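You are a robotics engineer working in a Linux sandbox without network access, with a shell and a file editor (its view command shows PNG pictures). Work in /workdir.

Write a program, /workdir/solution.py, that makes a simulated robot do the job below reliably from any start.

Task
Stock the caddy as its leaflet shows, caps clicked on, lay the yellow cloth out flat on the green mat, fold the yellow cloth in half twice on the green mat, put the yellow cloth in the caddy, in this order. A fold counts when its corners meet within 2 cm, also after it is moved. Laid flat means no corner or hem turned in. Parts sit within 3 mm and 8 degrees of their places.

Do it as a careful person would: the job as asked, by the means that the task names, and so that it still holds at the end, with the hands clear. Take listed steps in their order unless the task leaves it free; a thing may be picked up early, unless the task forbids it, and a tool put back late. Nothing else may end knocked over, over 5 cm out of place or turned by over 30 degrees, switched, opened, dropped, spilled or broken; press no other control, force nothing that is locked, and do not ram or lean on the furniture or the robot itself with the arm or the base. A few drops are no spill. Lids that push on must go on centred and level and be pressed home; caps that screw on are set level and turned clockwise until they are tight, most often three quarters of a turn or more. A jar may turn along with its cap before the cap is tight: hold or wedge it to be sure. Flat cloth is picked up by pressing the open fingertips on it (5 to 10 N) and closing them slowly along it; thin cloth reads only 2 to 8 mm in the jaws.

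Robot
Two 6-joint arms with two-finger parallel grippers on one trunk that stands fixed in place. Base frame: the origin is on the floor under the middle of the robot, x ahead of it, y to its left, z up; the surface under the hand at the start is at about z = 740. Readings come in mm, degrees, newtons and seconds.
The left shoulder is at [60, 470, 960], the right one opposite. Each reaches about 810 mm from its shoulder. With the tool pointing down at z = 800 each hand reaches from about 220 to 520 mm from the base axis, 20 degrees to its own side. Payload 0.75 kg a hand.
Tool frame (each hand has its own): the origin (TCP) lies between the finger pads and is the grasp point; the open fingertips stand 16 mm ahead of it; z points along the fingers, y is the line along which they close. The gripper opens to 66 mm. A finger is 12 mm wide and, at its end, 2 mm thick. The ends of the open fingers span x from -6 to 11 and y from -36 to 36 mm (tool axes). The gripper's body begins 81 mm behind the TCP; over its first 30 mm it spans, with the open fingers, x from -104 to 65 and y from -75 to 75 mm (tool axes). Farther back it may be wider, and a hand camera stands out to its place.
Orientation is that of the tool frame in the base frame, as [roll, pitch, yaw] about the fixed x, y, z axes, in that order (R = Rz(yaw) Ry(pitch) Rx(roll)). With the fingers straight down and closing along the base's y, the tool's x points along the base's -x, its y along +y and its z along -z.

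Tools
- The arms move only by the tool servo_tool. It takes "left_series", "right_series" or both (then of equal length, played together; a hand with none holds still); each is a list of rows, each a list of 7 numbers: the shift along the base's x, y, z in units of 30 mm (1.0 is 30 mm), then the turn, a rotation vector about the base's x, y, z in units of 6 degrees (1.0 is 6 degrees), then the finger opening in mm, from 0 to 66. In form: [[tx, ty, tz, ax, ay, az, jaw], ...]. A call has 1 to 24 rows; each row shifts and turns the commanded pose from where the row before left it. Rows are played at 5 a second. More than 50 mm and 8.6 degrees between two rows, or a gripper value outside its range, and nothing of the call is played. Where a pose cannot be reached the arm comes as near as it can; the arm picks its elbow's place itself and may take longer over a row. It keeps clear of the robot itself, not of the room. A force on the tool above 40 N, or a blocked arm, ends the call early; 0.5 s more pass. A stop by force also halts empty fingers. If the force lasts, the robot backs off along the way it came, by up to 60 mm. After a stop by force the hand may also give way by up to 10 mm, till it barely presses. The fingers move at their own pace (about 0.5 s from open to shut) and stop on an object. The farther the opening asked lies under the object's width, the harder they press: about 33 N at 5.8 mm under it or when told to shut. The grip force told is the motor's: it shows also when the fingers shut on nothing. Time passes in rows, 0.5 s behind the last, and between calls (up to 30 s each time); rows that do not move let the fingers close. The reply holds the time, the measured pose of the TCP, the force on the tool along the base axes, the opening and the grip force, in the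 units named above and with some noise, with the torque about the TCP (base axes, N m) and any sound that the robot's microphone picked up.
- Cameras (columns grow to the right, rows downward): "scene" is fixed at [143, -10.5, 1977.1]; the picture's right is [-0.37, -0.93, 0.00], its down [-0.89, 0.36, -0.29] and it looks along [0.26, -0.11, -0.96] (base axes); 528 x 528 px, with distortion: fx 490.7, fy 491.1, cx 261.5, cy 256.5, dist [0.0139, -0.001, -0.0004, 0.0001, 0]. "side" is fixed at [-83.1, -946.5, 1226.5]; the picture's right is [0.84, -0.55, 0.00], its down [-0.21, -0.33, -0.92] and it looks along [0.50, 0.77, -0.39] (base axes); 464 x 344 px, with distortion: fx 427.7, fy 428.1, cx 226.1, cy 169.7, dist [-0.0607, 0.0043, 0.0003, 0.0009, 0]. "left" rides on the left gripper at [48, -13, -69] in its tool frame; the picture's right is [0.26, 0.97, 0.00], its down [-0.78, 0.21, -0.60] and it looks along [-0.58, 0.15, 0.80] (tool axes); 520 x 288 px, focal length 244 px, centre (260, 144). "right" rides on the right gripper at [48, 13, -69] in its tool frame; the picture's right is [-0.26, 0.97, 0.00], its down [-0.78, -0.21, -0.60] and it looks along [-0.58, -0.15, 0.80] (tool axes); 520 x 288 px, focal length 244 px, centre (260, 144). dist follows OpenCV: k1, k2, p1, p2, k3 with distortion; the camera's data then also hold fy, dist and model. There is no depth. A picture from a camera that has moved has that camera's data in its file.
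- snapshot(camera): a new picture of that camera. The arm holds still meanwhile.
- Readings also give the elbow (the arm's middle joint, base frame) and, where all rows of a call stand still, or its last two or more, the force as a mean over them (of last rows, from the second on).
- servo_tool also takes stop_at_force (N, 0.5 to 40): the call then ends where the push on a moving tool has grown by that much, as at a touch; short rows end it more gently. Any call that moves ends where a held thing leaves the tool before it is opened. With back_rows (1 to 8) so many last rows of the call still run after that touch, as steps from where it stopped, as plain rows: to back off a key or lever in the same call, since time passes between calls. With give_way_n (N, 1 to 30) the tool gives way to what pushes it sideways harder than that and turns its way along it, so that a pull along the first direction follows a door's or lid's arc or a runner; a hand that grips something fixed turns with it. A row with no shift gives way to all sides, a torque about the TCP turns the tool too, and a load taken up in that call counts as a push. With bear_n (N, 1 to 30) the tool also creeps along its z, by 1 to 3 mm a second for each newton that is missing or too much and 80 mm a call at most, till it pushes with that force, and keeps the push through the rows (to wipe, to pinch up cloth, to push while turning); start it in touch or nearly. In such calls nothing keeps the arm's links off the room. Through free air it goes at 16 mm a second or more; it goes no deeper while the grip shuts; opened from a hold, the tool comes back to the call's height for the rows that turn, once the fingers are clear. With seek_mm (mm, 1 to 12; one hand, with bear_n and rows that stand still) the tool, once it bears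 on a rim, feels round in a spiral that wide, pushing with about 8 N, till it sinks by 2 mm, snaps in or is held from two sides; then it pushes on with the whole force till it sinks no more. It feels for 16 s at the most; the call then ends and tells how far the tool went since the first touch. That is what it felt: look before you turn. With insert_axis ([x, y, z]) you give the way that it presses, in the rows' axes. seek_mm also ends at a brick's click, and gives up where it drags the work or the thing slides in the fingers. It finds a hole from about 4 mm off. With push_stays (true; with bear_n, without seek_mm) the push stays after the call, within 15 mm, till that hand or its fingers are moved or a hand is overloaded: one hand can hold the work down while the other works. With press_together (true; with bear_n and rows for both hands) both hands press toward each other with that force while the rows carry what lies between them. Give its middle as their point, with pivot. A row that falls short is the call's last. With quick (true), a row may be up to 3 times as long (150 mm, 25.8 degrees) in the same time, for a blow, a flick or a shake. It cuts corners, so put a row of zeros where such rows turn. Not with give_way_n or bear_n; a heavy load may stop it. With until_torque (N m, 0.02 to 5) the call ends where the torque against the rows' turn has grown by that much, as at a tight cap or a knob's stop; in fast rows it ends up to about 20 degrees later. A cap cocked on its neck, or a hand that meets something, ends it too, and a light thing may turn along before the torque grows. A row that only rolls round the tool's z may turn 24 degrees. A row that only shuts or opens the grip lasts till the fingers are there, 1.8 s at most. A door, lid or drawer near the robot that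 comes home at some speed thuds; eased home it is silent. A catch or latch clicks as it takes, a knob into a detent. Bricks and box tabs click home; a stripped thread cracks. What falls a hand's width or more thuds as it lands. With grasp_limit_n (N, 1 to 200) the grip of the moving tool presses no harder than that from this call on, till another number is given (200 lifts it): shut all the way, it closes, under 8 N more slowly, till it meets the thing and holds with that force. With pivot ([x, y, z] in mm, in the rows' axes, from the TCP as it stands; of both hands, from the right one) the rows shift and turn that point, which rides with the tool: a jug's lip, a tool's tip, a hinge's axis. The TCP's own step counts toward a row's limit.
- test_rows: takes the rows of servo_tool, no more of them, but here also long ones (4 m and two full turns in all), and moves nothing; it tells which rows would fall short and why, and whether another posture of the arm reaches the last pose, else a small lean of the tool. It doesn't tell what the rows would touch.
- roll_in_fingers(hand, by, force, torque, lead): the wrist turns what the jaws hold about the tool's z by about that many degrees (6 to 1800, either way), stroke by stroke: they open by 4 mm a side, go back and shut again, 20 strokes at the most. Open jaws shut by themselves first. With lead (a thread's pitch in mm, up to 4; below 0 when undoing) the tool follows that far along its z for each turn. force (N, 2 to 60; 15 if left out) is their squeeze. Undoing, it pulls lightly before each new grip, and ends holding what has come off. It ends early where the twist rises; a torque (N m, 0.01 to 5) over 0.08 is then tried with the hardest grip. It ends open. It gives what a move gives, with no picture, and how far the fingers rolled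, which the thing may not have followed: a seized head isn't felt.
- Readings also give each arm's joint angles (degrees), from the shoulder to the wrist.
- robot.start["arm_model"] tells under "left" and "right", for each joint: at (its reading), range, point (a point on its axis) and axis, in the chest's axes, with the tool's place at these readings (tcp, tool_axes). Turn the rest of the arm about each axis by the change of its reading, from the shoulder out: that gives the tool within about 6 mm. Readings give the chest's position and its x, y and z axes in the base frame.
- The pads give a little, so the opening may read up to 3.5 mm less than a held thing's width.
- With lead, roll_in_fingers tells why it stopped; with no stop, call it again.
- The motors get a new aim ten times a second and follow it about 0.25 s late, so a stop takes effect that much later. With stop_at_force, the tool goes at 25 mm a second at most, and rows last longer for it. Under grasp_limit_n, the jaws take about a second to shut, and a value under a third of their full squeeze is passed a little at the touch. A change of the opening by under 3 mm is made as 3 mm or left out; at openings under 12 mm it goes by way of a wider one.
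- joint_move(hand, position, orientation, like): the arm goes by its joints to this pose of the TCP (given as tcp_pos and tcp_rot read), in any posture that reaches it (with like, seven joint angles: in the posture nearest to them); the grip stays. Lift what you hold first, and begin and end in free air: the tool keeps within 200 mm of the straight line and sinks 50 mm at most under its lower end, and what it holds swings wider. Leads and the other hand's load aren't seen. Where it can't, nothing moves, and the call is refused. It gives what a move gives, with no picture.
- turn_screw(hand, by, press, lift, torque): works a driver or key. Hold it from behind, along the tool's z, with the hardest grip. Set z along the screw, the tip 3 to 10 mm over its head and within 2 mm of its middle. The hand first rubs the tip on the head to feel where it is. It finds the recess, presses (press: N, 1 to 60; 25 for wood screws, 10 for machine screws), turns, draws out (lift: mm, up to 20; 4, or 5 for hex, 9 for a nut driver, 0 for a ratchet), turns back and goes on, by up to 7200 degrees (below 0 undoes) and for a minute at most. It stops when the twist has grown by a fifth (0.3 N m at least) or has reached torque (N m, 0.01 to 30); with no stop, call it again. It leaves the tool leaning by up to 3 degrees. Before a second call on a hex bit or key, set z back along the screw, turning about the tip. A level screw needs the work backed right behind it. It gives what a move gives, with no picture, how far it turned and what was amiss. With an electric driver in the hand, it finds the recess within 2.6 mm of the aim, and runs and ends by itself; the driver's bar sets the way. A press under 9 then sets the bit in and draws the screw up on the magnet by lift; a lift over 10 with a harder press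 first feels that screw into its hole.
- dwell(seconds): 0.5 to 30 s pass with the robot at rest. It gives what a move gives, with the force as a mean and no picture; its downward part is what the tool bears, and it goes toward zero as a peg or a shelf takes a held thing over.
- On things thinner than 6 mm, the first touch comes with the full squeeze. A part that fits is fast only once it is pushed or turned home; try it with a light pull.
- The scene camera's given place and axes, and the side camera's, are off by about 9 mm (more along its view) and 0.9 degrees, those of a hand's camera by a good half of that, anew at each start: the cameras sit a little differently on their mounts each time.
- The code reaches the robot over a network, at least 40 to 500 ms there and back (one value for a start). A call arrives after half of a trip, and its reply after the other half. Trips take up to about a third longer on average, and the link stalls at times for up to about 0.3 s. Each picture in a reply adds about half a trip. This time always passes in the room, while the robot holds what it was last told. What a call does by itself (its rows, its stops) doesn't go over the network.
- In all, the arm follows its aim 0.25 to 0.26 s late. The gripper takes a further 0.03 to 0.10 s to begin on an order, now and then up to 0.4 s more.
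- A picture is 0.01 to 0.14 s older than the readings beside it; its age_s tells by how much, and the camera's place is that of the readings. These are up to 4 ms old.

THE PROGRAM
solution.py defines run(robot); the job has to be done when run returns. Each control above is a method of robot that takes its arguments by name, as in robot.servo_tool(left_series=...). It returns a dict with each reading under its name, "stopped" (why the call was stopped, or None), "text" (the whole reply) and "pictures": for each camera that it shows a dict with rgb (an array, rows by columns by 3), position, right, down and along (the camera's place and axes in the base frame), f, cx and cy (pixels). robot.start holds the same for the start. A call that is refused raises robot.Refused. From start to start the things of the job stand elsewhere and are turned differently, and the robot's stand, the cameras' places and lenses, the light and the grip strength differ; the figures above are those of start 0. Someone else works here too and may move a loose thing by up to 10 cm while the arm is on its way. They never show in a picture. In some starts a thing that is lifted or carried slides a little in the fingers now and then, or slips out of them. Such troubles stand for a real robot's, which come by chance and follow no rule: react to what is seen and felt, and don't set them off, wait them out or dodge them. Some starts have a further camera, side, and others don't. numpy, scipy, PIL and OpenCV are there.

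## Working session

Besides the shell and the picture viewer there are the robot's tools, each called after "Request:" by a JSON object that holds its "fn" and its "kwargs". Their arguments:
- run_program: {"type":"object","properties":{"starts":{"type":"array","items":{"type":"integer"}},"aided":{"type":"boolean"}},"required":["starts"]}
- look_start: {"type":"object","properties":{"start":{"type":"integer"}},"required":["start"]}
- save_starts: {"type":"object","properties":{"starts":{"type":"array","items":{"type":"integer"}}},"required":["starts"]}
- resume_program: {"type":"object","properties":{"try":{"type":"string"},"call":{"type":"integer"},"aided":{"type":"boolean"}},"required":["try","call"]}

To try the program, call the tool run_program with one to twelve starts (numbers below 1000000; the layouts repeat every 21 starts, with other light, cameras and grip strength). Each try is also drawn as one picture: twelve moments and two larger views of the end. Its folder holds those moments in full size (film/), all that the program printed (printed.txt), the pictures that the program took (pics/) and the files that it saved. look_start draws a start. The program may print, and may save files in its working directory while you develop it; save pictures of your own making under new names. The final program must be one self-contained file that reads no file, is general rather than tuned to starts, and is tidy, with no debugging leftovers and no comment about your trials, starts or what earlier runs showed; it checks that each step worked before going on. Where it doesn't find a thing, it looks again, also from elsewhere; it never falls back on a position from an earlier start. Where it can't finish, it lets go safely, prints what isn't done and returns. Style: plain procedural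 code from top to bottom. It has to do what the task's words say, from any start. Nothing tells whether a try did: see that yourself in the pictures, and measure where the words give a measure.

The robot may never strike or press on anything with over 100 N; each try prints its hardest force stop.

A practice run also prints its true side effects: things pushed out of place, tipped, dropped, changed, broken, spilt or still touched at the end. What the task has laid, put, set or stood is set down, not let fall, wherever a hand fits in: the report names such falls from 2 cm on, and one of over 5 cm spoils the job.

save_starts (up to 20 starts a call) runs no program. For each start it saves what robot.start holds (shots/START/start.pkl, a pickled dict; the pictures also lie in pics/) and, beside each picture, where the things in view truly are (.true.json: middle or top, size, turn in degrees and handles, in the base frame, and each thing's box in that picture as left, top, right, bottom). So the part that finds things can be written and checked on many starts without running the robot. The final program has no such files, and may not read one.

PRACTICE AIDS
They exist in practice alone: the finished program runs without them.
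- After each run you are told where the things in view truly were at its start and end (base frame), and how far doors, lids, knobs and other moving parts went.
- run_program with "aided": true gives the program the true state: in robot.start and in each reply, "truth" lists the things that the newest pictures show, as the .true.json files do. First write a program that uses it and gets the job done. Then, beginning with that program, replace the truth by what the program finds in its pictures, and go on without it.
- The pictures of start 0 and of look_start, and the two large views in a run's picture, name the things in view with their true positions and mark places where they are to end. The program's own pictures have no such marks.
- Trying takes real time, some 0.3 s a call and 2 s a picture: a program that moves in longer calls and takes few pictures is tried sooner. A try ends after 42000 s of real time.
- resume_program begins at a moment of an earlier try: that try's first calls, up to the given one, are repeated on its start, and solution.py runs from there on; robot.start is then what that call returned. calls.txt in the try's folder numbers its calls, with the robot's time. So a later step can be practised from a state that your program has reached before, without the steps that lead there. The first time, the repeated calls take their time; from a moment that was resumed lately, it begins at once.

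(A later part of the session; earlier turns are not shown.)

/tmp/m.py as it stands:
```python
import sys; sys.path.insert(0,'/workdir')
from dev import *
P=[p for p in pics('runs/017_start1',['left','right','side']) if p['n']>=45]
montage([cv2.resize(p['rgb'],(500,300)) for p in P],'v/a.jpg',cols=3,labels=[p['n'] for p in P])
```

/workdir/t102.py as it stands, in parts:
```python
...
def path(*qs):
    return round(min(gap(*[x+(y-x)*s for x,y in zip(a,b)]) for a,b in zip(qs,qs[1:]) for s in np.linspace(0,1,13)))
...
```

```bash
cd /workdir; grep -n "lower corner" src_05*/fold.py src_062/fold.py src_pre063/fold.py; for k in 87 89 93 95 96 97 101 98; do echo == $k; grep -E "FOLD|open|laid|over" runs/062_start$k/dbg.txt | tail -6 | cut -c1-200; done
```

```text
src_053/fold.py:254:    if "lower corner" not in S:
src_053/fold.py:256:    corner, along = S.pop("lower corner")
src_053/fold.py:368:    S["lower corner"], S["spine"] = (max(corners, key=lambda corner: corner @ (across - along)), along), []
src_059/fold.py:255:    if "lower corner" not in S:
src_059/fold.py:257:    corner, along = S.pop("lower corner")
src_059/fold.py:360:    S["lower corner"], S["spine"] = (max(corners, key=lambda corner: corner @ (across - along)), along), []
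src_062/fold.py:314:    if "lower corner" not in S:
src_062/fold.py:316:    corner, along = S.pop("lower corner")
src_062/fold.py:438:    S["lower corner"], S["held"] = (max(corners, key=lambda corner: corner @ (across - along)), along), []
src_pre063/fold.py:314:    if "lower corner" not in S:
src_pre063/fold.py:316:    corner, along = S.pop("lower corner")
src_pre063/fold.py:438:    S["lower corner"], S["held"] = (max(corners, key=lambda corner: corner @ (across - along)), along), []
== 87
[565 854s] FOLD1 [[478, 283, 745], [478, -8, 743], [475, -14, 741], [479, 280, 743]] 0.49 749.0 [65.5, 65.5]
[581 876s] over [[478, 283, 746], [471, 244, 780], [462, 226, 766], [478, 280, 744]] 0.24 780.0 [4.8, 65.5]
[586 881s] open [[478, 284, 743], [477, 290, 743], [478, 287, 746], [479, 280, 741]] 0.26 759.0 [40.5, 65.5]
[591 888s] FOLD2 [[478, 284, 743], [477, 290, 743], [478, 287, 746], [479, 280, 741]] 0.26 759.0 [65.5, 65.5]
[608 914s] laid [[598, -198, 748], [600, -200, 749], [602, -206, 755], [597, -201, 746]] 0.24 788.0 [65.5, 5.2]
[616 928s] FOLD2 [[598, -198, 748], [600, -200, 749], [602, -206, 755], [597, -201, 746]] 0.26 761.0 [65.5, 65.9]
== 89
[911 1460s] FOLD1 [[434, 267, 754], [441, 269, 741], [445, -25, 741], [443, -22, 743]] 0.49 754.0 [65.5, 65.5]
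[927 1484s] over [[434, 268, 752], [441, 269, 741], [438, 223, 769], [437, 228, 774]] 0.25 781.0 [3.7, 65.5]
[932 1489s] open [[435, 269, 748], [441, 269, 741], [445, 271, 754], [444, 274, 753]] 0.26 760.0 [41.1, 65.5]
[937 1496s] FOLD2 [[435, 269, 748], [441, 269, 741], [445, 271, 754], [444, 274, 753]] 0.26 760.0 [65.9, 65.5]
[954 1523s] laid [[557, -222, 752], [560, -227, 745], [567, -228, 757], [564, -225, 758]] 0.25 788.0 [65.9, 4.4]
[962 1533s] FOLD2 [[557, -222, 752], [560, -227, 745], [566, -227, 757], [564, -224, 758]] 0.27 762.0 [65.9, 65.9]
== 93
[417 616s] FOLD1 [[426, -26, 741], [422, 268, 741], [421, 264, 752], [426, -29, 746]] 0.51 752.0 [65.5, 65.9]
[433 639s] over [[396, 231, 795], [422, 268, 741], [420, 264, 752], [408, 232, 795]] 0.25 795.0 [3.5, 65.9]
[438 644s] open [[413, 267, 764], [422, 268, 741], [423, 265, 745], [423, 274, 755]] 0.26 764.0 [40.6, 65.9]
[443 651s] FOLD2 [[413, 267, 764], [422, 268, 741], [423, 265, 745], [423, 274, 755]] 0.26 764.0 [65.5, 65.9]
[460 677s] laid [[550, -211, 756], [550, -203, 745], [550, -203, 749], [553, -203, 758]] 0.24 789.0 [65.5, 4.7]
[471 689s] FOLD2 [[550, -211, 756], [550, -203, 745], [550, -203, 750], [553, -203, 758]] 0.26 762.0 [65.5, 65.5]
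== 95
[442 583s] FOLD1 [[424, 269, 741], [429, 269, 743], [425, -24, 745], [425, -25, 743]] 0.51 752.0 [65.5, 65.5]
[458 604s] over [[424, 269, 741], [428, 271, 743], [415, 287, 766], [401, 275, 770]] 0.24 800.0 [2.9, 65.5]
[463 608s] open [[424, 269, 741], [428, 271, 743], [419, 291, 744], [417, 282, 746]] 0.26 763.0 [40.6, 65.5]
[468 614s] FOLD2 [[424, 269, 741], [428, 271, 743], [419, 291, 744], [417, 282, 746]] 0.26 763.0 [65.7, 65.5]
[485 638s] laid [[544, -118, 745], [545, -115, 746], [539, -104, 749], [537, -111, 751]] 0.24 800.0 [65.7, 4.0]
[493 647s] FOLD2 [[544, -118, 745], [545, -115, 746], [539, -104, 748], [537, -111, 751]] 0.26 762.0 [65.7, 66.0]
== 96
[542 770s] FOLD1 [[418, 264, 741], [417, -31, 741], [420, -32, 742], [420, 258, 744]] 0.53 752.0 [65.5, 65.5]
[558 791s] over [[418, 264, 741], [410, 230, 786], [416, 233, 780], [418, 261, 743]] 0.24 792.0 [4.0, 65.5]
[563 796s] open [[418, 264, 741], [419, 269, 747], [417, 276, 746], [419, 261, 743]] 0.26 762.0 [40.9, 65.5]
[568 802s] FOLD2 [[418, 264, 741], [419, 269, 747], [417, 276, 746], [419, 261, 743]] 0.26 762.0 [65.9, 65.5]
[585 827s] laid [[549, -203, 745], [546, -202, 750], [545, -196, 749], [548, -202, 748]] 0.23 796.0 [65.9, 5.0]
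[593 836s] FOLD2 [[549, -204, 745], [546, -203, 751], [546, -196, 749], [548, -203, 748]] 0.26 764.0 [65.9, 65.9]
== 97
[438 665s] FOLD1 [[421, 264, 741], [419, -33, 741], [420, -30, 748], [422, 255, 751]] 0.51 752.0 [65.5, 65.5]
[454 690s] over [[421, 264, 742], [411, 214, 779], [418, 251, 780], [420, 256, 752]] 0.26 789.0 [5.2, 65.5]
[459 696s] open [[421, 264, 741], [421, 264, 754], [421, 270, 747], [422, 259, 749]] 0.26 762.0 [40.6, 65.5]
[464 703s] FOLD2 [[421, 264, 741], [421, 264, 754], [421, 270, 747], [422, 259, 749]] 0.26 762.0 [65.8, 65.5]
[481 730s] laid [[547, -211, 745], [544, -212, 758], [544, -205, 752], [546, -212, 754]] 0.23 795.0 [65.8, 4.9]
[489 742s] FOLD2 [[547, -211, 745], [544, -212, 758], [544, -205, 752], [546, -212, 754]] 0.26 764.0 [65.8, 66.1]
== 101
[788 1234s] FOLD1 [[429, -30, 743], [424, 260, 751], [428, 264, 741], [429, -30, 741]] 0.51 751.0 [65.5, 65.5]
[804 1256s] over [[423, 266, 770], [424, 259, 750], [428, 264, 742], [412, 254, 773]] 0.24 788.0 [2.6, 65.5]
[809 1261s] open [[423, 279, 756], [424, 259, 751], [428, 264, 742], [415, 272, 761]] 0.26 763.0 [40.6, 65.5]
[814 1267s] FOLD2 [[423, 279, 756], [424, 259, 751], [428, 264, 742], [415, 272, 761]] 0.26 763.0 [65.5, 65.5]
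[831 1293s] laid [[554, -207, 756], [554, -218, 754], [559, -220, 746], [547, -213, 760]] 0.23 798.0 [65.5, 4.6]
[839 1303s] FOLD2 [[555, -208, 755], [554, -219, 754], [559, -220, 746], [548, -213, 759]] 0.26 764.0 [65.5, 66.1]
== 98
[782 1355s] FOLD1 [[423, -29, 741], [410, 250, 741], [420, 262, 757], [423, -28, 743]] 0.51 757.0 [65.5, 65.5]
[798 1380s] over [[409, 216, 782], [410, 250, 741], [422, 262, 753], [421, 221, 773]] 0.25 796.0 [2.3, 65.5]
[803 1386s] open [[424, 255, 766], [410, 250, 741], [424, 262, 747], [426, 269, 757]] 0.26 766.0 [40.8, 65.5]
[808 1394s] FOLD2 [[424, 255, 766], [410, 250, 741], [424, 262, 747], [426, 269, 757]] 0.26 766.0 [65.8, 65.5]
[825 1422s] laid [[543, -206, 754], [536, -194, 745], [535, -192, 750], [538, -190, 759]] 0.25 787.0 [65.8, 6.5]
[833 1434s] FOLD2 [[543, -205, 754], [536, -194, 745], [535, -192, 751], [537, -190, 759]] 0.27 766.0 [65.8, 66.0]
```

```bash
cd /workdir && cat > t117.py <<'E'
import re,glob,ast,numpy as np,os
np.set_printoptions(precision=0,suppress=True,linewidth=200)
rows=[]
for f in sorted(glob.glob('runs/05[0-9]*/dbg.txt')+glob.glob('runs/06*/dbg.txt')):
    run=f.split('/')[1]; src=open(os.path.dirname(f)+'/solution.py').read(); lead=re.search(r'goal = far - ([\d.]+) \* along',src)
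    ev=[]; L=open(f).read().split('\n')
    for i,l in enumerate(L):
        m=re.match(r'\[\d+ \d+s\] (see \d+|FOLD1|FOLD2|open|over|laid|pinched) (\[\[.*?\]\])',l)
        if m:
            c=np.array(ast.literal_eval(m[2]),float)
            meas=re.search(r'flaw ([\d.]+) .*?(\[\[.*?\]\])',L[i+1]) if m[1].startswith('FOLD') else None
            if len(c)==4: ev.append((m[1][:5],c,(float(meas[1]),np.array(ast.literal_eval(meas[2]))) if meas else None))
    for i,e in enumerate(ev):
        if e[0]=='FOLD2' and ev[i-1][0]=='open':
            j=max(k for k in range(i) if ev[k][0]=='FOLD1'); s=[k for k in range(j) if ev[k][0].startswith('see')]
            if not s: continue
            fl=ev[s[-1]][1]; order=[int(np.argmax(fl[:,:2]@d)) for d in ((-1,1),(1,1),(1,-1),(-1,-1))]
            nxt=ev[i+2][1][order] if i+2<len(ev) and ev[i+1][0]=='laid' and ev[i+2][0]=='FOLD2' else None
            rows.append((run,lead and lead[1],fl[order],ev[j][1][order],e[1][order],nxt,ev[j][2],e[2]))
def sp(c,k): return np.linalg.norm(c[:,None,:k]-c[None,:,:k],axis=2).max()
if __name__=='__main__':
  for run,lead,fl,f1,f2,cd,m1,m2 in rows:
    ov=(m2[1][np.argmax(m2[1]@[1,1])]-m1[1][np.argmax(m1[1]@[1,1])])[1] if m1 and m2 else np.nan
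    print(run[:3],run[9:].ljust(3),lead,'zflat',fl[:,2]-741,'| mat dy',f2[1:,1]-f2[0,1],'dx',f2[1:,0]-f2[0,0],'z',f2[1:,2]-f2[0,2],'2D %.0f 3D %.0f'%(sp(f2,2),sp(f2,3)),'meas %.0f flaw %.0f'%(ov,m2[0] if m2 else 0),
      *(('| caddy dy',cd[1:,1]-cd[0,1],'z',cd[1:,2]-cd[0,2],'2D %.0f 3D %.0f'%(sp(cd,2),sp(cd,3))) if cd is not None else ()))
E
python3 t117.py
```

```text
050 1   23 zflat [1. 2. 0. 0.] | mat dy [ 9. 24. 20.] dx [2. 4. 6.] z [1. 2. 7.] 2D 24 3D 24 meas 9 flaw 10 | caddy dy [7. 8. 3.] z [3. 5. 8.] 2D 10 3D 13
050 10  23 zflat [11. 21.  3.  0.] | mat dy [ 2. 11. 11.] dx [-3.  4. -1.] z [1. 0. 5.] 2D 12 3D 12 meas 10 flaw 9 | caddy dy [ 2.  0. -6.] z [5. 6. 7.] 2D 9 3D 10
050 11  23 zflat [0. 0. 0. 4.] | mat dy [ 4. 21. 16.] dx [0. 4. 2.] z [2. 6. 9.] 2D 21 3D 22 meas 18 flaw 7 | caddy dy [3. 7. 1.] z [2. 7. 9.] 2D 8 3D 11
050 15  23 zflat [0. 0. 0. 0.] | mat dy [ 1. 24. 16.] dx [  2.  -1. -10.] z [ 2.  2. 12.] 2D 24 3D 24 meas 23 flaw 5 | caddy dy [ 3. 11. -2.] z [ 2.  3. 12.] 2D 14 3D 16
050 17  23 zflat [ 0. 10.  0.  0.] | mat dy [ 2. 30. -1.] dx [  2.  -2. -20.] z [5. 5. 5.] 2D 36 3D 36 meas 25 flaw 9 | caddy dy [  4.  17. -11.] z [ 6. 10.  6.] 2D 35 3D 35
050 19  23 zflat [12.  0. 18.  0.] | mat dy [ 2. 21. 11.] dx [ -7. -12.  -3.] z [1. 0. 7.] 2D 24 3D 24 meas 19 flaw 11 | caddy dy [ 3.  9. -5.] z [1. 2. 7.] 2D 16 3D 17
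050 2   23 zflat [0. 0. 0. 0.] | mat dy [-6. 16.  7.] dx [-1. -2.  1.] z [1. 7. 6.] 2D 22 3D 23 meas 17 flaw 5 | caddy dy [-3.  8. -4.] z [2. 7. 6.] 2D 12 3D 13
050 3   23 zflat [12.  0.  8.  0.] | mat dy [1. 5. 5.] dx [ -5. -21. -15.] z [6. 6. 4.] 2D 22 3D 22 meas 6 flaw 12 | caddy dy [1. 5. 4.] z [8. 6. 7.] 2D 18 3D 19
050 5   23 zflat [8. 0. 0. 4.] | mat dy [-30.  12.   7.] dx [-2. -3. -2.] z [1. 5. 5.] 2D 42 3D 42 meas 11 flaw 7 | caddy dy [-27.   6.   2.] z [1. 8. 8.] 2D 34 3D 34
050 6   23 zflat [0. 8. 1. 0.] | mat dy [-1. 18. 15.] dx [-1.  1. -2.] z [2. 2. 7.] 2D 19 3D 19 meas 16 flaw 8 | caddy dy [  2.   7. -25.] z [0. 4. 4.] 2D 35 3D 35
050 7   23 zflat [0. 0. 0. 0.] | mat dy [ 0. 11. 10.] dx [ 4. -2.  1.] z [ 1. 10. 10.] 2D 13 3D 15 meas 15 flaw 6 | caddy dy [ 3.  1. -1.] z [ 2. 12. 12.] 2D 7 3D 13
050 9   23 zflat [1. 0. 0. 0.] | mat dy [-4. 15. 10.] dx [2. 4. 3.] z [1. 3. 5.] 2D 19 3D 19 meas 13 flaw 11 | caddy dy [-1.  7.  2.] z [1. 6. 8.] 2D 8 3D 10
053 43  29 zflat [ 0.  6. 10.  4.] | mat dy [ 2. -4.  8.] dx [  2. -38. -20.] z [ 2. -1. -2.] 2D 40 3D 41 meas 7 flaw 9 | caddy dy [ 3. -1.  7.] z [3. 0. 5.] 2D 32 3D 32
053 46  29 zflat [0. 4. 3. 5.] | mat dy [ 2. 13.  5.] dx [ 3.  2. -1.] z [ 1.  2. 10.] 2D 13 3D 13 meas 8 flaw 9 | caddy dy [ 4.  5. -3.] z [ 2.  3. 13.] 2D 9 3D 13
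053 47  29 zflat [ 0. 10.  6.  0.] | mat dy [ 1.  4. -4.] dx [2. 6. 7.] z [2. 3. 4.] 2D 8 3D 9 meas 3 flaw 13 | caddy dy [  2.   1. -16.] z [3. 5. 2.] 2D 19 3D 19
053 48  29 zflat [0. 0. 9. 0.] | mat dy [1. 6. 3.] dx [-2.  4.  5.] z [1. 0. 5.] 2D 8 3D 8 meas 5 flaw 8 | caddy dy [ 2.  2. -2.] z [2. 2. 5.] 2D 7 3D 8
053 49  29 zflat [8. 0. 0. 0.] | mat dy [-3.  8. -1.] dx [  4.   3. -10.] z [ 0.  7. 11.] 2D 16 3D 18 meas 11 flaw 7 | caddy dy [  1.   7. -12.] z [ 1. 10. 13.] 2D 20 3D 20
053 50  29 zflat [0. 0. 0. 0.] | mat dy [-2.  4.  3.] dx [ 2.  0. -6.] z [ 1. 13.  8.] 2D 9 3D 14 meas 7 flaw 11 | caddy dy [ 2.  0. -5.] z [ 1. 11.  8.] 2D 7 3D 11
053 54  29 zflat [ 0.  0. 12.  0.] | mat dy [ 4. 14.  5.] dx [1. 1. 2.] z [1. 1. 4.] 2D 14 3D 14 meas 8 flaw 8 | caddy dy [ 5.  7. -3.] z [1. 2. 5.] 2D 10 3D 11
053 56  29 zflat [2. 1. 2. 0.] | mat dy [8. 8. 2.] dx [ 8. 16. 15.] z [1. 1. 3.] 2D 18 3D 18 meas 3 flaw 11 | caddy dy [  2.  -3. -11.] z [1. 0. 3.] 2D 19 3D 20
053 57  29 zflat [0. 0. 0. 1.] | mat dy [16. 25. 19.] dx [16. 11.  9.] z [-1.  7.  7.] 2D 27 3D 28 meas 9 flaw 7 | caddy dy [16. 15.  9.] z [-1.  9.  9.] 2D 24 3D 24
053 58  29 zflat [3. 7. 0. 1.] | mat dy [ 0. 16.  4.] dx [  2.  -7. -13.] z [ 7.  7. 17.] 2D 18 3D 22 meas 15 flaw 7 | caddy dy [ 3. 12. -3.] z [ 8. 12. 15.] 2D 15 3D 19
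053 61  29 zflat [ 0. 17.  0.  1.] | mat dy [-4. 23.  3.] dx [ 4. -7. -9.] z [7. 2. 7.] 2D 29 3D 30 meas 27 flaw 11
053 61  29 zflat [0. 0. 0. 0.] | mat dy [13. 23. 15.] dx [11. 15.  3.] z [-2.  9.  7.] 2D 27 3D 29 meas 10 flaw 8 | caddy dy [14. 21. 16.] z [-2.  8.  7.] 2D 26 3D 27
054 42  26 zflat [4. 9. 0. 0.] | mat dy [11. 21. 16.] dx [-15.  -7.  -6.] z [3. 7. 8.] 2D 22 3D 23 meas 11 flaw 6 | caddy dy [8. 8. 4.] z [6. 8. 9.] 2D 11 3D 12
054 65  26 zflat [6. 9. 0. 8.] | mat dy [12.  5. 15.] dx [16. -6.  9.] z [ 1.  4. 14.] 2D 23 3D 23 meas 3 flaw 10 | caddy dy [ 4. -3.  1.] z [ 6.  5. 16.] 2D 11 3D 16
054 69  26 zflat [0. 8. 0. 0.] | mat dy [-7. 16.  4.] dx [ 4. -8.  0.] z [3. 4. 3.] 2D 26 3D 26 meas 13 flaw 12 | caddy dy [ -4.  11. -10.] z [4. 5. 3.] 2D 24 3D 24
054 75  26 zflat [ 0. 10.  0.  0.] | mat dy [   8.   10. -163.] dx [-11. -13.  11.] z [ 4. 16.  0.] 2D 175 3D 175 meas 9 flaw 15 | caddy dy [  11.   14. -138.] z [ 4. 13.  0.] 2D 156 3D 156
054 78  26 zflat [4. 3. 0. 0.] | mat dy [  15.   13. -110.] dx [-28.  -9.   7.] z [1. 7. 0.] 2D 130 3D 130 meas 1 flaw 14 | caddy dy [  20.   15. -103.] z [4. 5. 0.] 2D 127 3D 127
054 79  26 zflat [ 1.  9.  1. 11.] | mat dy [-12.  17.  -7.] dx [  4. -20. -11.] z [11. 17. 10.] 2D 38 3D 38 meas 10 flaw 13 | caddy dy [-15.  15. -13.] z [ 8.  6. 11.] 2D 40 3D 40
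054 80  26 zflat [0. 0. 0. 0.] | mat dy [-3. 11. -2.] dx [  3.  -5. -13.] z [ 0. 16. 11.] 2D 16 3D 23 meas 8 flaw 10 | caddy dy [  1.   9. -11.] z [ 1. 10.  8.] 2D 20 3D 20
054 83  26 zflat [0. 0. 0. 0.] | mat dy [12. 25. 23.] dx [15. 15. 12.] z [-2.  1.  3.] 2D 29 3D 29 meas 10 flaw 9 | caddy dy [12. 13.  8.] z [-1.  4.  5.] 2D 22 3D 23
062 101 27 zflat [0. 7. 0. 6.] | mat dy [-5. 15.  8.] dx [ -4.  -5. -13.] z [ 9. 14. 19.] 2D 20 3D 24 meas 12 flaw 8 | caddy dy [ 1. 12.  7.] z [ 8.  9. 13.] 2D 13 3D 18
062 102 27 zflat [0. 6. 5. 1.] | mat dy [-15.   0. -34.] dx [23. 17. 14.] z [0. 5. 7.] 2D 37 3D 37 meas 9 flaw 6 | caddy dy [-19.  -9. -36.] z [-2.  3.  5.] 2D 37 3D 37
062 84  27 zflat [0. 0. 3. 0.] | mat dy [-1. 16. -1.] dx [17. 12.  6.] z [-1.  3.  5.] 2D 20 3D 20 meas 13 flaw 8 | caddy dy [ -3.   8. -13.] z [0. 1. 4.] 2D 21 3D 21
062 85  27 zflat [ 1.  0.  0. 10.] | mat dy [-1.  5. -4.] dx [  1.   0. -11.] z [ 1.  3. 13.] 2D 14 3D 17 meas 5 flaw 10 | caddy dy [ 0.  3. -5.] z [ 2.  3. 13.] 2D 12 3D 17
062 85  27 zflat [0. 8. 1. 0.] | mat dy [ -9.   1. -62.] dx [ -4.   3. -52.] z [11. 11. 17.] 2D 84 3D 84 meas 6 flaw 9 | caddy dy [ -5.   2. -19.] z [ 9. 11.  8.] 2D 21 3D 21
062 87  27 zflat [0. 5. 1. 2.] | mat dy [ 4. 10.  7.] dx [-1. -2. -1.] z [2. 2. 5.] 2D 10 3D 10 meas 2 flaw 9 | caddy dy [ 3.  1. -5.] z [2. 3. 9.] 2D 9 3D 11
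062 89  27 zflat [ 7. 10.  0.  2.] | mat dy [0. 5. 2.] dx [-6.  3.  4.] z [ 7. 12. 13.] 2D 10 3D 14 meas 4 flaw 8 | caddy dy [5. 3. 0.] z [ 7. 13. 12.] 2D 10 3D 14
062 93  27 zflat [4. 8. 1. 0.] | mat dy [-3.  6. -1.] dx [ 1.  1. -9.] z [ 4. 14. 23.] 2D 12 3D 25 meas 8 flaw 11 | caddy dy [ 0.  0. -8.] z [ 5. 13. 11.] 2D 9 3D 14
062 95  27 zflat [0. 0. 2. 0.] | mat dy [ 2. 22. 13.] dx [ 4. -5. -7.] z [2. 3. 5.] 2D 23 3D 23 meas 14 flaw 8 | caddy dy [ 3. 14.  7.] z [1. 3. 6.] 2D 15 3D 15
062 96  27 zflat [0. 0. 0. 0.] | mat dy [-3. 12.  5.] dx [ 1. -1.  1.] z [2. 5. 6.] 2D 15 3D 15 meas 11 flaw 8 | caddy dy [1. 8. 1.] z [3. 4. 6.] 2D 9 3D 9
062 97  27 zflat [0. 8. 6. 1.] | mat dy [-5.  6.  0.] dx [1. 0. 0.] z [ 8.  6. 13.] 2D 11 3D 13 meas 11 flaw 9 | caddy dy [-1.  6. -1.] z [ 9.  7. 13.] 2D 7 3D 13
062 98  27 zflat [0. 5. 0. 0.] | mat dy [ -1.  12. -60.] dx [  0.  -2. -37.] z [ 2.  2. 30.] 2D 80 3D 85 meas 7 flaw 15
062 98  27 zflat [ 5. 11.  0.  0.] | mat dy [12. 19.  5.] dx [14. 16. 14.] z [ 6. 16. 25.] 2D 25 3D 30 meas 7 flaw 13 | caddy dy [  2.   4. -11.] z [ 6. 14.  9.] 2D 16 3D 17
```

```bash
cd /workdir && grep -n -i -B2 -A22 "def stroke\|STROKE" exp/h2.py | head -90; for k in 42 65 69 79 80 83; do echo == $k; grep -E -A1 "STROKE|FOLD2" runs/054_start$k/dbg.txt | cut -c1-170 | grep -v "^--" | tail -9; done; ls exp; cat b.sh build.py | head -50
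```

```text
28-        c=cornerat(seen[0],45)
29-        for k in range(2):
30:            a=c+np.array([-35,-55,8.]); stroke=[a,a+np.array([3,15,0.])]
31:            swing(PARKED,OPEN); slide({'right':stroke},4); swing(PARKED,OPEN); shots(); report('STROKE')
32-        closeups(seen,False)
33-    except Stuck as e: print(e)
34-    swing(PARKED, OPEN); shots(); report('END')
== 42
[174 299s] FOLD2 [[408, 274, 749], [414, 258, 741], [399, 269, 744], [407, 279, 748]] 0.28 760.0 [65.9, 65.7]
[174 299s]   area 0 flaw 5.5 [153. 158. 148. 148.] [[271.0, 125.0], [424.0, 126.0], [416.0, 283.0], [268.0, 273.0]] [  -9.  -14.   -5. -172.]
[209 359s] FOLD2 [[557, -265, 754], [555, -269, 745], [548, -261, 751], [557, -261, 753]] 0.26 768.0 [65.9, 65.9]
[209 359s]   area 0 flaw 4.6 [148. 135. 149. 144.] [[404.0, -399.0], [552.0, -397.0], [557.0, -262.0], [408.0, -255.0]] [ -9.  -1. -14. -14.]
[225 386s] STROKE [[555, -251, 754], [553, -254, 745], [545, -247, 751], [554, -246, 753]] 0.26 765.0 [65.9, 65.9]
[232 397s] slid [('right', array([ 1.4, -4.5, -1.1]))]
[236 401s] STROKE [[548, -237, 754], [547, -241, 745], [538, -235, 751], [547, -233, 753]] 0.26 765.0 [65.9, 65.7]
[236 401s]   peer right 49 [ 565. -221.  892.] [-0.2 -0.3 -0.9] 165
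== 65
[301 499s] FOLD2 [[427, 262, 742], [411, 250, 741], [420, 265, 755], [405, 255, 745]] 0.25 768.0 [65.5, 65.5]
[301 499s]   area 0 flaw 9.8 [152. 149. 145. 154.] [[279.0, 124.0], [431.0, 120.0], [428.0, 269.0], [283.0, 278.0]] [  -4.  -11.   -9. -167.]
[336 549s] FOLD2 [[548, -160, 751], [547, -164, 745], [546, -163, 761], [540, -167, 750]] 0.26 765.0 [65.5, 65.5]
[336 549s]   area 0 flaw 4.6 [145. 140. 148. 151.] [[393.0, -297.0], [539.0, -298.0], [550.0, -158.0], [403.0, -146.0]] [ -9.  -6. -12. -14.]
[352 575s] STROKE [[544, -148, 749], [543, -152, 745], [542, -152, 761], [536, -156, 750]] 0.27 764.0 [65.5, 65.9]
[359 583s] slid [('right', array([ 0.5, -3.9, -3.2]))]
[363 587s] STROKE [[542, -133, 749], [540, -138, 745], [539, -138, 761], [533, -142, 749]] 0.26 764.0 [65.5, 65.9]
[363 587s]   peer right 61 [ 558. -144.  899.] [-0.2 -0.2 -1. ] 165
== 69
[334 626s] FOLD2 [[427, 262, 741], [427, 266, 744], [419, 278, 745], [431, 255, 744]] 0.27 766.0 [66.0, 66.0]
[334 626s]   area 0 flaw 11.5 [161. 158. 143. 153.] [[277.0, 124.0], [437.0, 119.0], [425.0, 276.0], [281.0, 277.0]] [  -2.   -9.   -2. -174.]
[369 686s] FOLD2 [[548, -192, 747], [551, -202, 750], [539, -181, 752], [550, -196, 751]] 0.27 770.0 [66.0, 65.7]
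[369 686s]   area 0 flaw 10.4 [151. 155. 144. 147.] [[393.0, -325.0], [544.0, -338.0], [547.0, -182.0], [403.0, -178.0]] [ -4. -10.  -8. -14.]
[385 716s] STROKE [[550, -179, 746], [553, -188, 750], [540, -168, 752], [551, -183, 751]] 0.27 769.0 [66.0, 66.0]
[392 727s] slid [('right', array([ 1.5, -3.3, -2.2]))]
[396 731s] STROKE [[546, -166, 747], [550, -175, 750], [537, -155, 753], [549, -170, 751]] 0.27 769.0 [66.0, 66.0]
[396 731s]   peer right 49 [ 536. -155.  845.] [-0.1 -0.4 -0.9] 115
== 79
[263 424s] FOLD2 [[407, 282, 758], [431, 253, 752], [427, 265, 741], [416, 258, 751]] 0.26 767.0 [65.9, 65.9]
[263 424s]   area 0 flaw 12.6 [152. 162. 149. 139.] [[281.0, 126.0], [433.0, 114.0], [431.0, 276.0], [283.0, 265.0]] [  -1.   -5.   -1. -174.]
[298 477s] FOLD2 [[528, -189, 751], [554, -219, 753], [549, -204, 745], [543, -217, 756]] 0.26 771.0 [65.9, 65.6]
[298 477s]   area 0 flaw 18.2 [145. 161. 143. 137.] [[405.0, -346.0], [550.0, -352.0], [545.0, -191.0], [403.0, -209.0]] [  4.  -3.  -2. -14.]
[314 502s] STROKE [[523, -174, 752], [552, -202, 753], [545, -187, 745], [542, -201, 757]] 0.26 771.0 [65.9, 65.9]
[321 511s] slid [('right', array([ 1.7, -6.2, -3.6]))]
[325 514s] STROKE [[521, -165, 752], [551, -190, 753], [543, -176, 745], [543, -190, 758]] 0.26 771.0 [65.9, 65.9]
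[325 514s]   peer right 48 [ 534. -164.  845.] [-0.1 -0.4 -0.9] 115
== 80
[271 458s] FOLD2 [[425, 265, 741], [412, 263, 752], [420, 276, 757], [428, 262, 741]] 0.26 762.0 [66.1, 65.4]
[271 458s]   area 0 flaw 9.6 [154. 154. 146. 149.] [[276.0, 125.0], [430.0, 120.0], [425.0, 274.0], [279.0, 273.0]] [  -4.  -12.   -9. -167.]
[307 514s] FOLD2 [[547, -202, 745], [543, -213, 753], [541, -193, 755], [548, -201, 746]] 0.25 771.0 [66.1, 66.1]
[307 514s]   area 0 flaw 118.9 [436. 543. 419. 535.] [[261.0, 524.0], [697.0, 520.0], [684.0, 1063.0], [265.0, 1059.0]] [ 105. -285.  380.  -14.]
== 83
[363 640s] FOLD2 [[434, 268, 741], [434, 281, 744], [431, 279, 746], [419, 256, 743]] 0.24 761.0 [65.5, 65.5]
[363 640s]   area 0 flaw 8.7 [155. 155. 147. 154.] [[285.0, 128.0], [440.0, 127.0], [431.0, 282.0], [284.0, 282.0]] [  -5.  -13.   -8. -171.]
[398 695s] FOLD2 [[560, -205, 745], [562, -204, 750], [562, -209, 751], [544, -217, 746]] 0.26 763.0 [65.5, 65.8]
[398 695s]   area 0 flaw 6.5 [146. 141. 146. 151.] [[398.0, -336.0], [543.0, -347.0], [559.0, -206.0], [414.0, -187.0]] [ -8.  -7. -12. -14.]
[414 721s] STROKE [[558, -192, 745], [560, -190, 750], [560, -195, 751], [543, -204, 746]] 0.26 763.0 [65.5, 65.5]
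[421 731s] slid [('right', array([-0.3, -2.1, -2.7]))]
[425 735s] STROKE [[553, -175, 745], [555, -174, 750], [555, -179, 751], [540, -189, 746]] 0.26 763.0 [65.5, 66.0]
[425 735s]   peer right 57 [ 543. -162.  837.] [-0.  -0.5 -0.8] 115
_v.py
c1.py
c2.py
c3.py
c4.py
c5.py
c6.py
c7.py
c8.py
c9.py
cf.py
cl.py
cloth_021.py
cloth_022.py
cloth_032.py
cloth_038.py
cloth_050.py
e1.py
e2.py
e3.py
e4.py
e5.py
e6.py
e7.py
f10.py
f11.py
f12.py
f13.py
f14.py
f15.py
f2.py
f20.py
f3.py
f4.py
f5.py
f6.py
f7.py
f8.py
f9.py
fold_021.py
fold_022.py
fold_032.py
fold_038.py
fold_050.py
g1.py
g2.py
g3.py
h1.py
h2.py
lib0.py
tab.py
tr.py
#!/bin/sh
# b.sh exp/x.py : library + experiment -> solution.py
cd /workdir; L=""; for m in kin cam motion calib survey parts stock cloth fold main; do [ -f src/$m.py ] && L="$L src/$m.py"; done
python3 build.py $L "$@"
python3 lint.py
import sys,pickle,base64
args=sys.argv[1:];extra=''
if '--resume' in args:
    i=args.index('--resume');rest=args[i+1:];args=args[:i];sts=[]
    for run,n in zip(rest[::2],map(int,rest[1::2])):
        with open(f'/workdir/runs/{run}/state.pkl','rb') as f:
            while True:
                try: k,v=pickle.load(f)
                except EOFError: break
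                if k<=n: st=v
        sts.append((float([l for l in open(f'/workdir/runs/{run}/calls.txt') if l.split()[0]==str(n)][0].split()[1]),st))
    extra=f'\n_STATE={base64.b64encode(pickle.dumps(sts))!r}\n'
s=''.join(open(f).read()+'\n' for f in args)+extra+open('/workdir/devlog.py').read()
compile(s,'solution.py','exec')
open('/workdir/solution.py','w').write(s)
```

```bash
cd /workdir && for r in 050_start1 053_start46 062_start95; do echo "=== $r"; sed -n '/^def scoop/,/^def lies_in_caddy/p' runs/$r/solution.py | grep -v "^$" | head -48 | cut -c1-170; done | head -120; tail -14 runs/050_start1/dbg.txt | cut -c1-200; cat devlog.py; cat exp/g3.py
```

```text
=== 050_start1
def scoop(corners, views):
    """Slips the right hand's lower finger just under the folded edge and takes all four layers. True if it holds them."""
    edge, inward = side_of(corners, -90)
    lower = FINGERTIP + [0, -SCOOP_OPENING / 2, 0]
    S["askew"] = min(range(0, -33, -8), key=lambda by: -by / 3 + effort(
        "right", pose_with(lower, edge + 12 * inward, tilted(heading(inward) + by, 50))))
    R = tilted(heading(inward) + S["askew"], 50)
    poses = {"right": pose_with(lower, edge - 10 * inward, R)}
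    p = poses["right"][0]
    dbg("  scoop", S["askew"], strain("right", shifted(poses["right"], 20 * inward)), wrist_span("right", poses["right"]), clearance(GRIPPER @ R.T + p))
    if clearance(GRIPPER @ R.T + p) < 4 or not ready(poses, SCOOP_OPENING, corners, views):
        return False
    if touch_down(poses, 3):
        for _ in range(2):
            p, R = tool_pose("right")
            go("right", (p + (edge + 9 * inward - p - R @ lower) * [1, 1, 0], R), step=8, push=-0.5 * UP)
        dbg("  scooped", tool_pose("right")[0] + tool_pose("right")[1] @ lower - edge); look("right")
        if close_on_cloth(poses):
            return True
    let_go(poses)
    return False
def draw_into_caddy(views):
    """Trails the held pad over the caddy's wall and lays it on the floor inside. True if it was held to the end."""
    caddy, score = search_caddy(views[0], S["caddy"], 120)
    dbg("  caddy", caddy - S["caddy"], round(score, 2))
    if score > 0.7 and np.linalg.norm((caddy - S["caddy"])[:2]) > 14:
        S["caddy"] = caddy
    tip, azimuth = tip_of("right"), S["caddy"][2] + 90
    stations = [(tip - 25 * towards(azimuth) + 20 * UP, 50)] + [
        (from_caddy(np.array([TRAY_MIDDLE[0], y, height])), tilt)
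        for y, height, tilt in ((min(to_caddy(tip)[1] - 110, 150), 72, 48), (10, 72, 42), (-25, 58, 36), (-52, 38, 30), (-64, 24, 30))]
    way = [carried("right", place, turn(-10 * towards(azimuth) * (i > 1)) @ tilted(azimuth + S["askew"], tilt))
           for i, (place, tilt) in enumerate(stations)]
    done = go("right", *way[:2], step=20)
    shots(); report("hang")
    done = done and go("right", *way[2:], step=16) and holds("right")
    shots(); report("laid"); dbg("  tip", to_caddy(tip_of("right")))
    if done:
        let_go(["right"], 24)
    else:
        set_down(["right"])
    return done
def lies_in_caddy(corners):
=== 053_start46
def scoop(corners, views):
    """Slips the right hand's lower finger just under the folded edge and takes all four layers. True if it holds them."""
    edge, inward = side_of(corners, -90)
    lower = FINGERTIP + [0, -SCOOP_OPENING / 2, 0]
    S["askew"] = min(range(0, -33, -8), key=lambda by: -by / 3 + effort(
        "right", pose_with(lower, edge + 12 * inward, tilted(heading(inward) + by, 50))))
    R = tilted(heading(inward) + S["askew"], 50)
    poses = {"right": pose_with(lower, edge - 10 * inward, R)}
    p = poses["right"][0]
    dbg("  scoop", S["askew"], strain("right", shifted(poses["right"], 20 * inward)), wrist_span("right", poses["right"]), clearance(GRIPPER @ R.T + p))
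    if clearance(GRIPPER @ R.T + p) < 4 or not ready(poses, SCOOP_OPENING, corners, views):
        return False
    if touch_down(poses, 3):
        for _ in range(2):
            p, R = tool_pose("right")
            go("right", (p + (edge + 9 * inward - p - R @ lower) * [1, 1, 0], R), step=8, push=-0.5 * UP)
        dbg("  scooped", tool_pose("right")[0] + tool_pose("right")[1] @ lower - edge)
        if close_on_cloth(poses):
            return True
    let_go(poses)
    return False
def draw_into_caddy(views):
    """Trails the held pad over the caddy's wall and lays it on the floor inside. True if it was held to the end."""
    caddy, score = search_caddy(views[0], S["caddy"], 120)
    dbg("  caddy", caddy - S["caddy"], round(score, 2))
    if score > 0.7 and np.linalg.norm((caddy - S["caddy"])[:2]) > 14:
        S["caddy"] = caddy
    tip, azimuth = tip_of("right"), S["caddy"][2] + 90
    stations = [(tip - 25 * towards(azimuth) + 20 * UP, 50)] + [
        (from_caddy(np.array([TRAY_MIDDLE[0], y, height])), tilt)
        for y, height, tilt in ((min(to_caddy(tip)[1] - 110, 150), 72, 48), (10, 72, 42), (-25, 58, 36), (-52, 38, 30), (-64, 24, 30))]
    way = [carried("right", place, turn(-10 * towards(azimuth) * (i > 1)) @ tilted(azimuth + S["askew"], tilt))
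           for i, (place, tilt) in enumerate(stations)]
    done = go("right", *way[:2], step=20)
    shots(); report("hang")
    done = done and go("right", *way[2:], step=16) and holds("right")
    shots(); report("laid"); dbg("  tip", to_caddy(tip_of("right")))
    if done:
        let_go(["right"], 24)
    else:
        set_down(["right"])
    return done
def lies_in_caddy(corners):
=== 062_start95
def scoop(corners, views):
    """Slips the right hand's lower finger just under the folded edge and takes all four layers. True if it holds them."""
    edge, inward = side_of(corners, -90)
    lower = FINGERTIP + [0, -SCOOP_OPENING / 2, 0]
    S["askew"] = min(range(0, -33, -8), key=lambda by: -by / 3 + effort(
        "right", pose_with(lower, edge + 12 * inward, tilted(heading(inward) + by, 50))))
    R = tilted(heading(inward) + S["askew"], 50)
    poses = {"right": pose_with(lower, edge - 10 * inward, R)}
    p = poses["right"][0]
    dbg("  scoop", S["askew"], strain("right", shifted(poses["right"], 20 * inward)), wrist_span("right", poses["right"]), clearance(GRIPPER @ R.T + p))
    if clearance(GRIPPER @ R.T + p) < 4 or not ready(poses, SCOOP_OPENING, corners, views):
        return False
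    for bite in (6.5, 11) if touch_down(poses, 3) else ():
        for _ in range(2):
            p, R = tool_pose("right")
            go("right", (p + (edge + bite * inward - p - R @ lower) * [1, 1, 0], R), step=8, push=-0.5 * UP)
        dbg("  scooped", tool_pose("right")[0] + tool_pose("right")[1] @ lower - edge)
        if close_on_cloth(poses) and reading("right", "gripper_width") > 3.1:
            return True
        still(poses, np.linspace(12, SCOOP_OPENING, 4))
    let_go(poses)
    return False
def draw_into_caddy(views):
    """Trails the held pad over the caddy's wall and lays it on the floor inside. True if it was held to the end."""
    caddy, score = search_caddy(views[0], S["caddy"], 120)
    dbg("  caddy", caddy - S["caddy"], round(score, 2))
    if score > 0.7 and np.linalg.norm((caddy - S["caddy"])[:2]) > 14:
        S["caddy"] = caddy
    tip, azimuth = tip_of("right"), S["caddy"][2] + 90
    stations = [(tip - 25 * towards(azimuth) + 20 * UP, 50)] + [
        (from_caddy(np.array([TRAY_MIDDLE[0], y, height])), tilt)
[168 318s] open [[421, 270, 749], [420, 275, 743], [417, 259, 743], [417, 250, 741]] 0.27 759.0 [40.9, 65.5] 
[179 335s] FOLD2 [[423, 270, 748], [421, 274, 743], [419, 259, 742], [417, 250, 741]] 0.27 759.0 [65.8, 65.5] 
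[179 335s]   area 0 flaw 9.6 [153. 153. 151. 156.] [[268.0, 122.0], [420.0, 116.0], [421.0, 269.0], [271.0, 278.0]]
[179 335s]   scoop 0 11.85296845423223 517.1059250048913 126.59546878196304
[182 342s] lost 0
[188 351s]   scooped [-1.6 10.9 -0.6]
[191 356s] pinch [('right', array([339.4, 141.3, 750.2]), 4.2)]
[191 356s]   caddy [-8.  4. -2.] 0.96
[194 360s] hang [[515, 5, 748], [511, 12, 746], [507, 9, 743], [507, 1, 741]] 0.22 821.0 [65.8, 4.2] 
[197 364s] laid [[548, -204, 753], [544, -199, 750], [540, -201, 748], [538, -207, 745]] 0.24 792.0 [65.8, 4.2] 
[197 364s]   tip [-27.2 -60.2  36.7]
[205 376s] FOLD2 [[548, -204, 753], [544, -199, 750], [540, -200, 748], [538, -207, 745]] 0.27 761.0 [65.8, 66.1] 
[205 376s]   area 0 flaw 9.4 [144. 142. 154. 152.] [[383.0, -336.0], [527.0, -343.0], [547.0, -202.0], [394.0, -184.0]]
[208 380s] END [[548, -204, 753], [544, -199, 750], [540, -200, 748], [538, -207, 745]] 0.27 761.0 [65.8, 66.1] 

# ---- dev logging (not part of the final program)
import pickle as _pk
class _Log:
    def __init__(s, r):
        s._r = r; s.Refused = r.Refused; s.start = r.start; s.n = 0; s.truth = r.start.get('truth'); s.t = 0
        s._g = open('state.pkl', 'wb'); s._f = open('log.pkl', 'wb'); s._w('start', {}, r.start)
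    def _w(s, name, kw, rep):
        _pk.dump((s.n, name, kw, rep), s._f); s._f.flush()
    def __getattr__(s, name):
        f = getattr(s._r, name)
        def g(**kw):
            rep = f(**kw); s.n += 1
            if rep.get('truth'): s.truth = rep['truth']
            s.t = rep.get('time', s.t)
            s._w(name, kw, rep)
            _pk.dump((s.n, ({k: v for k, v in S.items() if k not in ('robot', 'fingers', 'FIT', 'views', 'slacks', 'most')}, globals().get('KNOWN'))), s._g); s._g.flush()
            return rep
        return g
_run = run
def run(robot):
    import builtins
    lg = _Log(robot)
    globals()['LOG'] = lg
    globals()['print'] = lambda *a, **k: builtins.print('[%d %.0fs]' % (lg.n, lg.t), *a, flush=True, **k)
    np.set_printoptions(precision=1, suppress=True, linewidth=200)
    _run(lg)
def dbg(*a):
    import builtins
    with open('dbg.txt','a') as f: builtins.print('[%d %.0fs]' % (LOG.n, LOG.t), *a, file=f)
def true(name):
    for t in LOG.truth or []:
        if name in t['name']: return t
def restore(robot):
    import base64
    st, known = min(_pk.loads(base64.b64decode(_STATE)), key=lambda e: abs(e[0] - robot.start['time']))[1]
    S.clear(); S.update(st); S['robot'] = robot; S['fingers'] = dict.fromkeys(HANDS)
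    if 'time' in robot.start: S['reading'] = robot.start
    if known: KNOWN.update(known)
def run(robot):
    setup(robot)
    S.update(until=1450)
    for name in PROFILES:
        try: stock(name)
        except Stuck as e: print(e)
        dbg("DONE", name, true_off(name))
    rise("right", 930); print('stocked',S['seated'])
    try: stow_cloth(); print('stowed')
    except Stuck as e: print(e)
    draw_back(); shots(); report('END')
```

```bash
cd /workdir && cat > t118.py <<'E'
from t117 import *
np.set_printoptions(precision=1,suppress=True,linewidth=200)
A=[]
for run,lead,fl,f1,f2,cd,m1,m2 in rows:
    if cd is None or sp(cd,3)>26 or sp(f2,3)>31: continue
    l=f1[1]-f1[0]; r=f1[2]-f1[3]
    print(run[:3],run[9:].ljust(3),lead,'FL-NL',l,'FR-NR',r,'| mat L3-L4',f2[2]-f2[3],'caddy',cd[2]-cd[3], 'L3-L2 mat',f2[2]-f2[1])
    A.append(np.r_[l,r,f2[2]-f2[3],cd[2]-cd[3],f2[2]-f2[1],cd[3]-cd[0],cd[3]-cd[1]])
A=np.array(A); print('mean',A.mean(0).reshape(-1,3)); print('sd',A.std(0).reshape(-1,3))
print('corr FR-NR y with diff',np.corrcoef(A[:,4],A[:,7])[0,1],np.polyfit(A[:,4],A[:,7],1))
E
python3 t118.py
```

```text
050 1   23 FL-NL [1. 9. 3.] FR-NR [0. 6. 4.] | mat L3-L4 [-2.  4. -5.] caddy [-4.  5. -3.] L3-L2 mat [ 2. 15.  1.]
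050 10  23 FL-NL [-12.  -6.  26.] FR-NR [1. 2. 5.] | mat L3-L4 [ 5.  0. -5.] caddy [ 0.  6. -1.] L3-L2 mat [ 7.  9. -1.]
050 11  23 FL-NL [2. 2. 1.] FR-NR [2. 2. 1.] | mat L3-L4 [ 2.  5. -3.] caddy [ 2.  6. -2.] L3-L2 mat [ 4. 17.  4.]
050 15  23 FL-NL [3. 1. 2.] FR-NR [3. 0. 3.] | mat L3-L4 [  9.   8. -10.] caddy [ 4. 13. -9.] L3-L2 mat [-3. 23.  0.]
050 19  23 FL-NL [-7. -1.  2.] FR-NR [-13.  -5.  11.] | mat L3-L4 [-9. 10. -7.] caddy [-8. 14. -5.] L3-L2 mat [-5. 19. -1.]
050 2   23 FL-NL [  1. -10.   1.] FR-NR [ 1. -3.  1.] | mat L3-L4 [-3.  9.  1.] caddy [-2. 12.  1.] L3-L2 mat [-1. 22.  6.]
050 3   23 FL-NL [-4.  1.  8.] FR-NR [-13.   8.   3.] | mat L3-L4 [-6.  0.  2.] caddy [-8.  1. -1.] L3-L2 mat [-16.   4.   0.]
050 7   23 FL-NL [4. 1. 1.] FR-NR [2. 5. 1.] | mat L3-L4 [-3.  1.  0.] caddy [-7.  2.  0.] L3-L2 mat [-6. 11.  9.]
050 9   23 FL-NL [ 2. -6.  1.] FR-NR [-2. -2.  1.] | mat L3-L4 [ 1.  5. -2.] caddy [ 1.  5. -2.] L3-L2 mat [ 2. 19.  2.]
053 46  29 FL-NL [3. 2. 2.] FR-NR [6. 3. 3.] | mat L3-L4 [ 3.  8. -8.] caddy [  3.   8. -10.] L3-L2 mat [-1. 11.  1.]
053 47  29 FL-NL [-2. -5. 11.] FR-NR [1. 1. 1.] | mat L3-L4 [-1.  8. -1.] caddy [-3. 17.  3.] L3-L2 mat [4. 3. 1.]
053 48  29 FL-NL [-1.  0.  2.] FR-NR [-3.  8. 10.] | mat L3-L4 [-1.  3. -5.] caddy [-1.  4. -3.] L3-L2 mat [ 6.  5. -1.]
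053 49  29 FL-NL [ 8. -5.  0.] FR-NR [ 1. -6.  1.] | mat L3-L4 [13.  9. -4.] caddy [ 6. 19. -3.] L3-L2 mat [-1. 11.  7.]
053 50  29 FL-NL [ 2. -1.  1.] FR-NR [1. 1. 1.] | mat L3-L4 [6. 1. 5.] caddy [2. 5. 3.] L3-L2 mat [-2.  6. 12.]
053 54  29 FL-NL [3. 3. 1.] FR-NR [-4.  5.  9.] | mat L3-L4 [-1.  9. -3.] caddy [-2. 10. -3.] L3-L2 mat [ 0. 10.  0.]
053 56  29 FL-NL [7. 8. 1.] FR-NR [2. 3. 3.] | mat L3-L4 [ 1.  6. -2.] caddy [ 0.  8. -3.] L3-L2 mat [8. 0. 0.]
053 57  29 FL-NL [18. 14. -3.] FR-NR [3. 4. 1.] | mat L3-L4 [2. 6. 0.] caddy [1. 6. 0.] L3-L2 mat [-5.  9.  8.]
053 58  29 FL-NL [ 2.  1. 11.] FR-NR [-2.  1.  2.] | mat L3-L4 [  6.  12. -10.] caddy [ 2. 15. -3.] L3-L2 mat [-9. 16.  0.]
054 42  26 FL-NL [-16.  11.   8.] FR-NR [1. 6. 2.] | mat L3-L4 [-1.  5. -1.] caddy [ 0.  4. -1.] L3-L2 mat [ 8. 10.  4.]
054 65  26 FL-NL [15. 11. 12.] FR-NR [3. 7. 4.] | mat L3-L4 [-15. -10. -10.] caddy [ -6.  -4. -11.] L3-L2 mat [-22.  -7.   3.]
054 69  26 FL-NL [  3. -10.  10.] FR-NR [-13.  -5.  -4.] | mat L3-L4 [-8. 12.  1.] caddy [-12.  21.   2.] L3-L2 mat [-12.  23.   1.]
054 80  26 FL-NL [ 3. -2.  0.] FR-NR [ 3. -3.  1.] | mat L3-L4 [ 8. 13.  5.] caddy [-2. 20.  2.] L3-L2 mat [-8. 14. 16.]
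054 83  26 FL-NL [15. 12. -2.] FR-NR [5. 7. 0.] | mat L3-L4 [ 3.  2. -2.] caddy [ 0.  5. -1.] L3-L2 mat [ 0. 13.  3.]
062 101 27 FL-NL [-4. -4. 10.] FR-NR [0. 0. 2.] | mat L3-L4 [ 8.  7. -5.] caddy [ 7.  5. -4.] L3-L2 mat [-1. 20.  5.]
062 84  27 FL-NL [16. -1. -5.] FR-NR [ 2. -5.  4.] | mat L3-L4 [ 6. 17. -2.] caddy [ 3. 21. -3.] L3-L2 mat [-5. 17.  4.]
062 85  27 FL-NL [ 1. -1.  1.] FR-NR [ 2. -3.  4.] | mat L3-L4 [ 11.   9. -10.] caddy [  9.   8. -10.] L3-L2 mat [-1.  6.  2.]
062 87  27 FL-NL [-1.  3.  2.] FR-NR [3. 6. 2.] | mat L3-L4 [-1.  3. -3.] caddy [-2.  6. -6.] L3-L2 mat [-1.  6.  0.]
062 89  27 FL-NL [-7. -2. 13.] FR-NR [-2.  3.  2.] | mat L3-L4 [-1.  3. -1.] caddy [-2.  3.  1.] L3-L2 mat [9. 5. 5.]
062 93  27 FL-NL [-1. -4. 11.] FR-NR [ 0. -3.  5.] | mat L3-L4 [10.  7. -9.] caddy [3. 8. 2.] L3-L2 mat [ 0.  9. 10.]
062 95  27 FL-NL [5. 0. 2.] FR-NR [0. 1. 2.] | mat L3-L4 [ 2.  9. -2.] caddy [ 2.  7. -3.] L3-L2 mat [-9. 20.  1.]
062 96  27 FL-NL [ 2. -6.  3.] FR-NR [ 3. -1.  1.] | mat L3-L4 [-2.  7. -1.] caddy [ 0.  7. -2.] L3-L2 mat [-2. 15.  3.]
062 97  27 FL-NL [ 1. -9. 10.] FR-NR [1. 3. 7.] | mat L3-L4 [ 0.  6. -7.] caddy [ 0.  7. -6.] L3-L2 mat [-1. 11. -2.]
062 98  27 FL-NL [10. 12. 16.] FR-NR [0. 1. 2.] | mat L3-L4 [ 2. 14. -9.] caddy [-6. 15.  5.] L3-L2 mat [ 2.  7. 10.]
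mean [[ 2.2  0.5  4.9]
 [-0.2  1.4  2.9]
 [ 1.3  6.3 -3.4]
 [-0.6  8.8 -2.3]
 [-1.8 11.5  3.4]
 [ 0.9 -2.7  8.7]
 [-0.2 -5.4  5.5]]
sd [[7.2 6.5 6.3]
 [4.6 4.  2.9]
 [5.9 4.9 4.1]
 [4.5 6.  3.8]
 [6.7 6.9 4.2]
 [7.  6.3 3.6]
 [5.8 5.2 3.4]]
corr FR-NR y with diff -0.6690836145465286 [-0.8  7.5]
```

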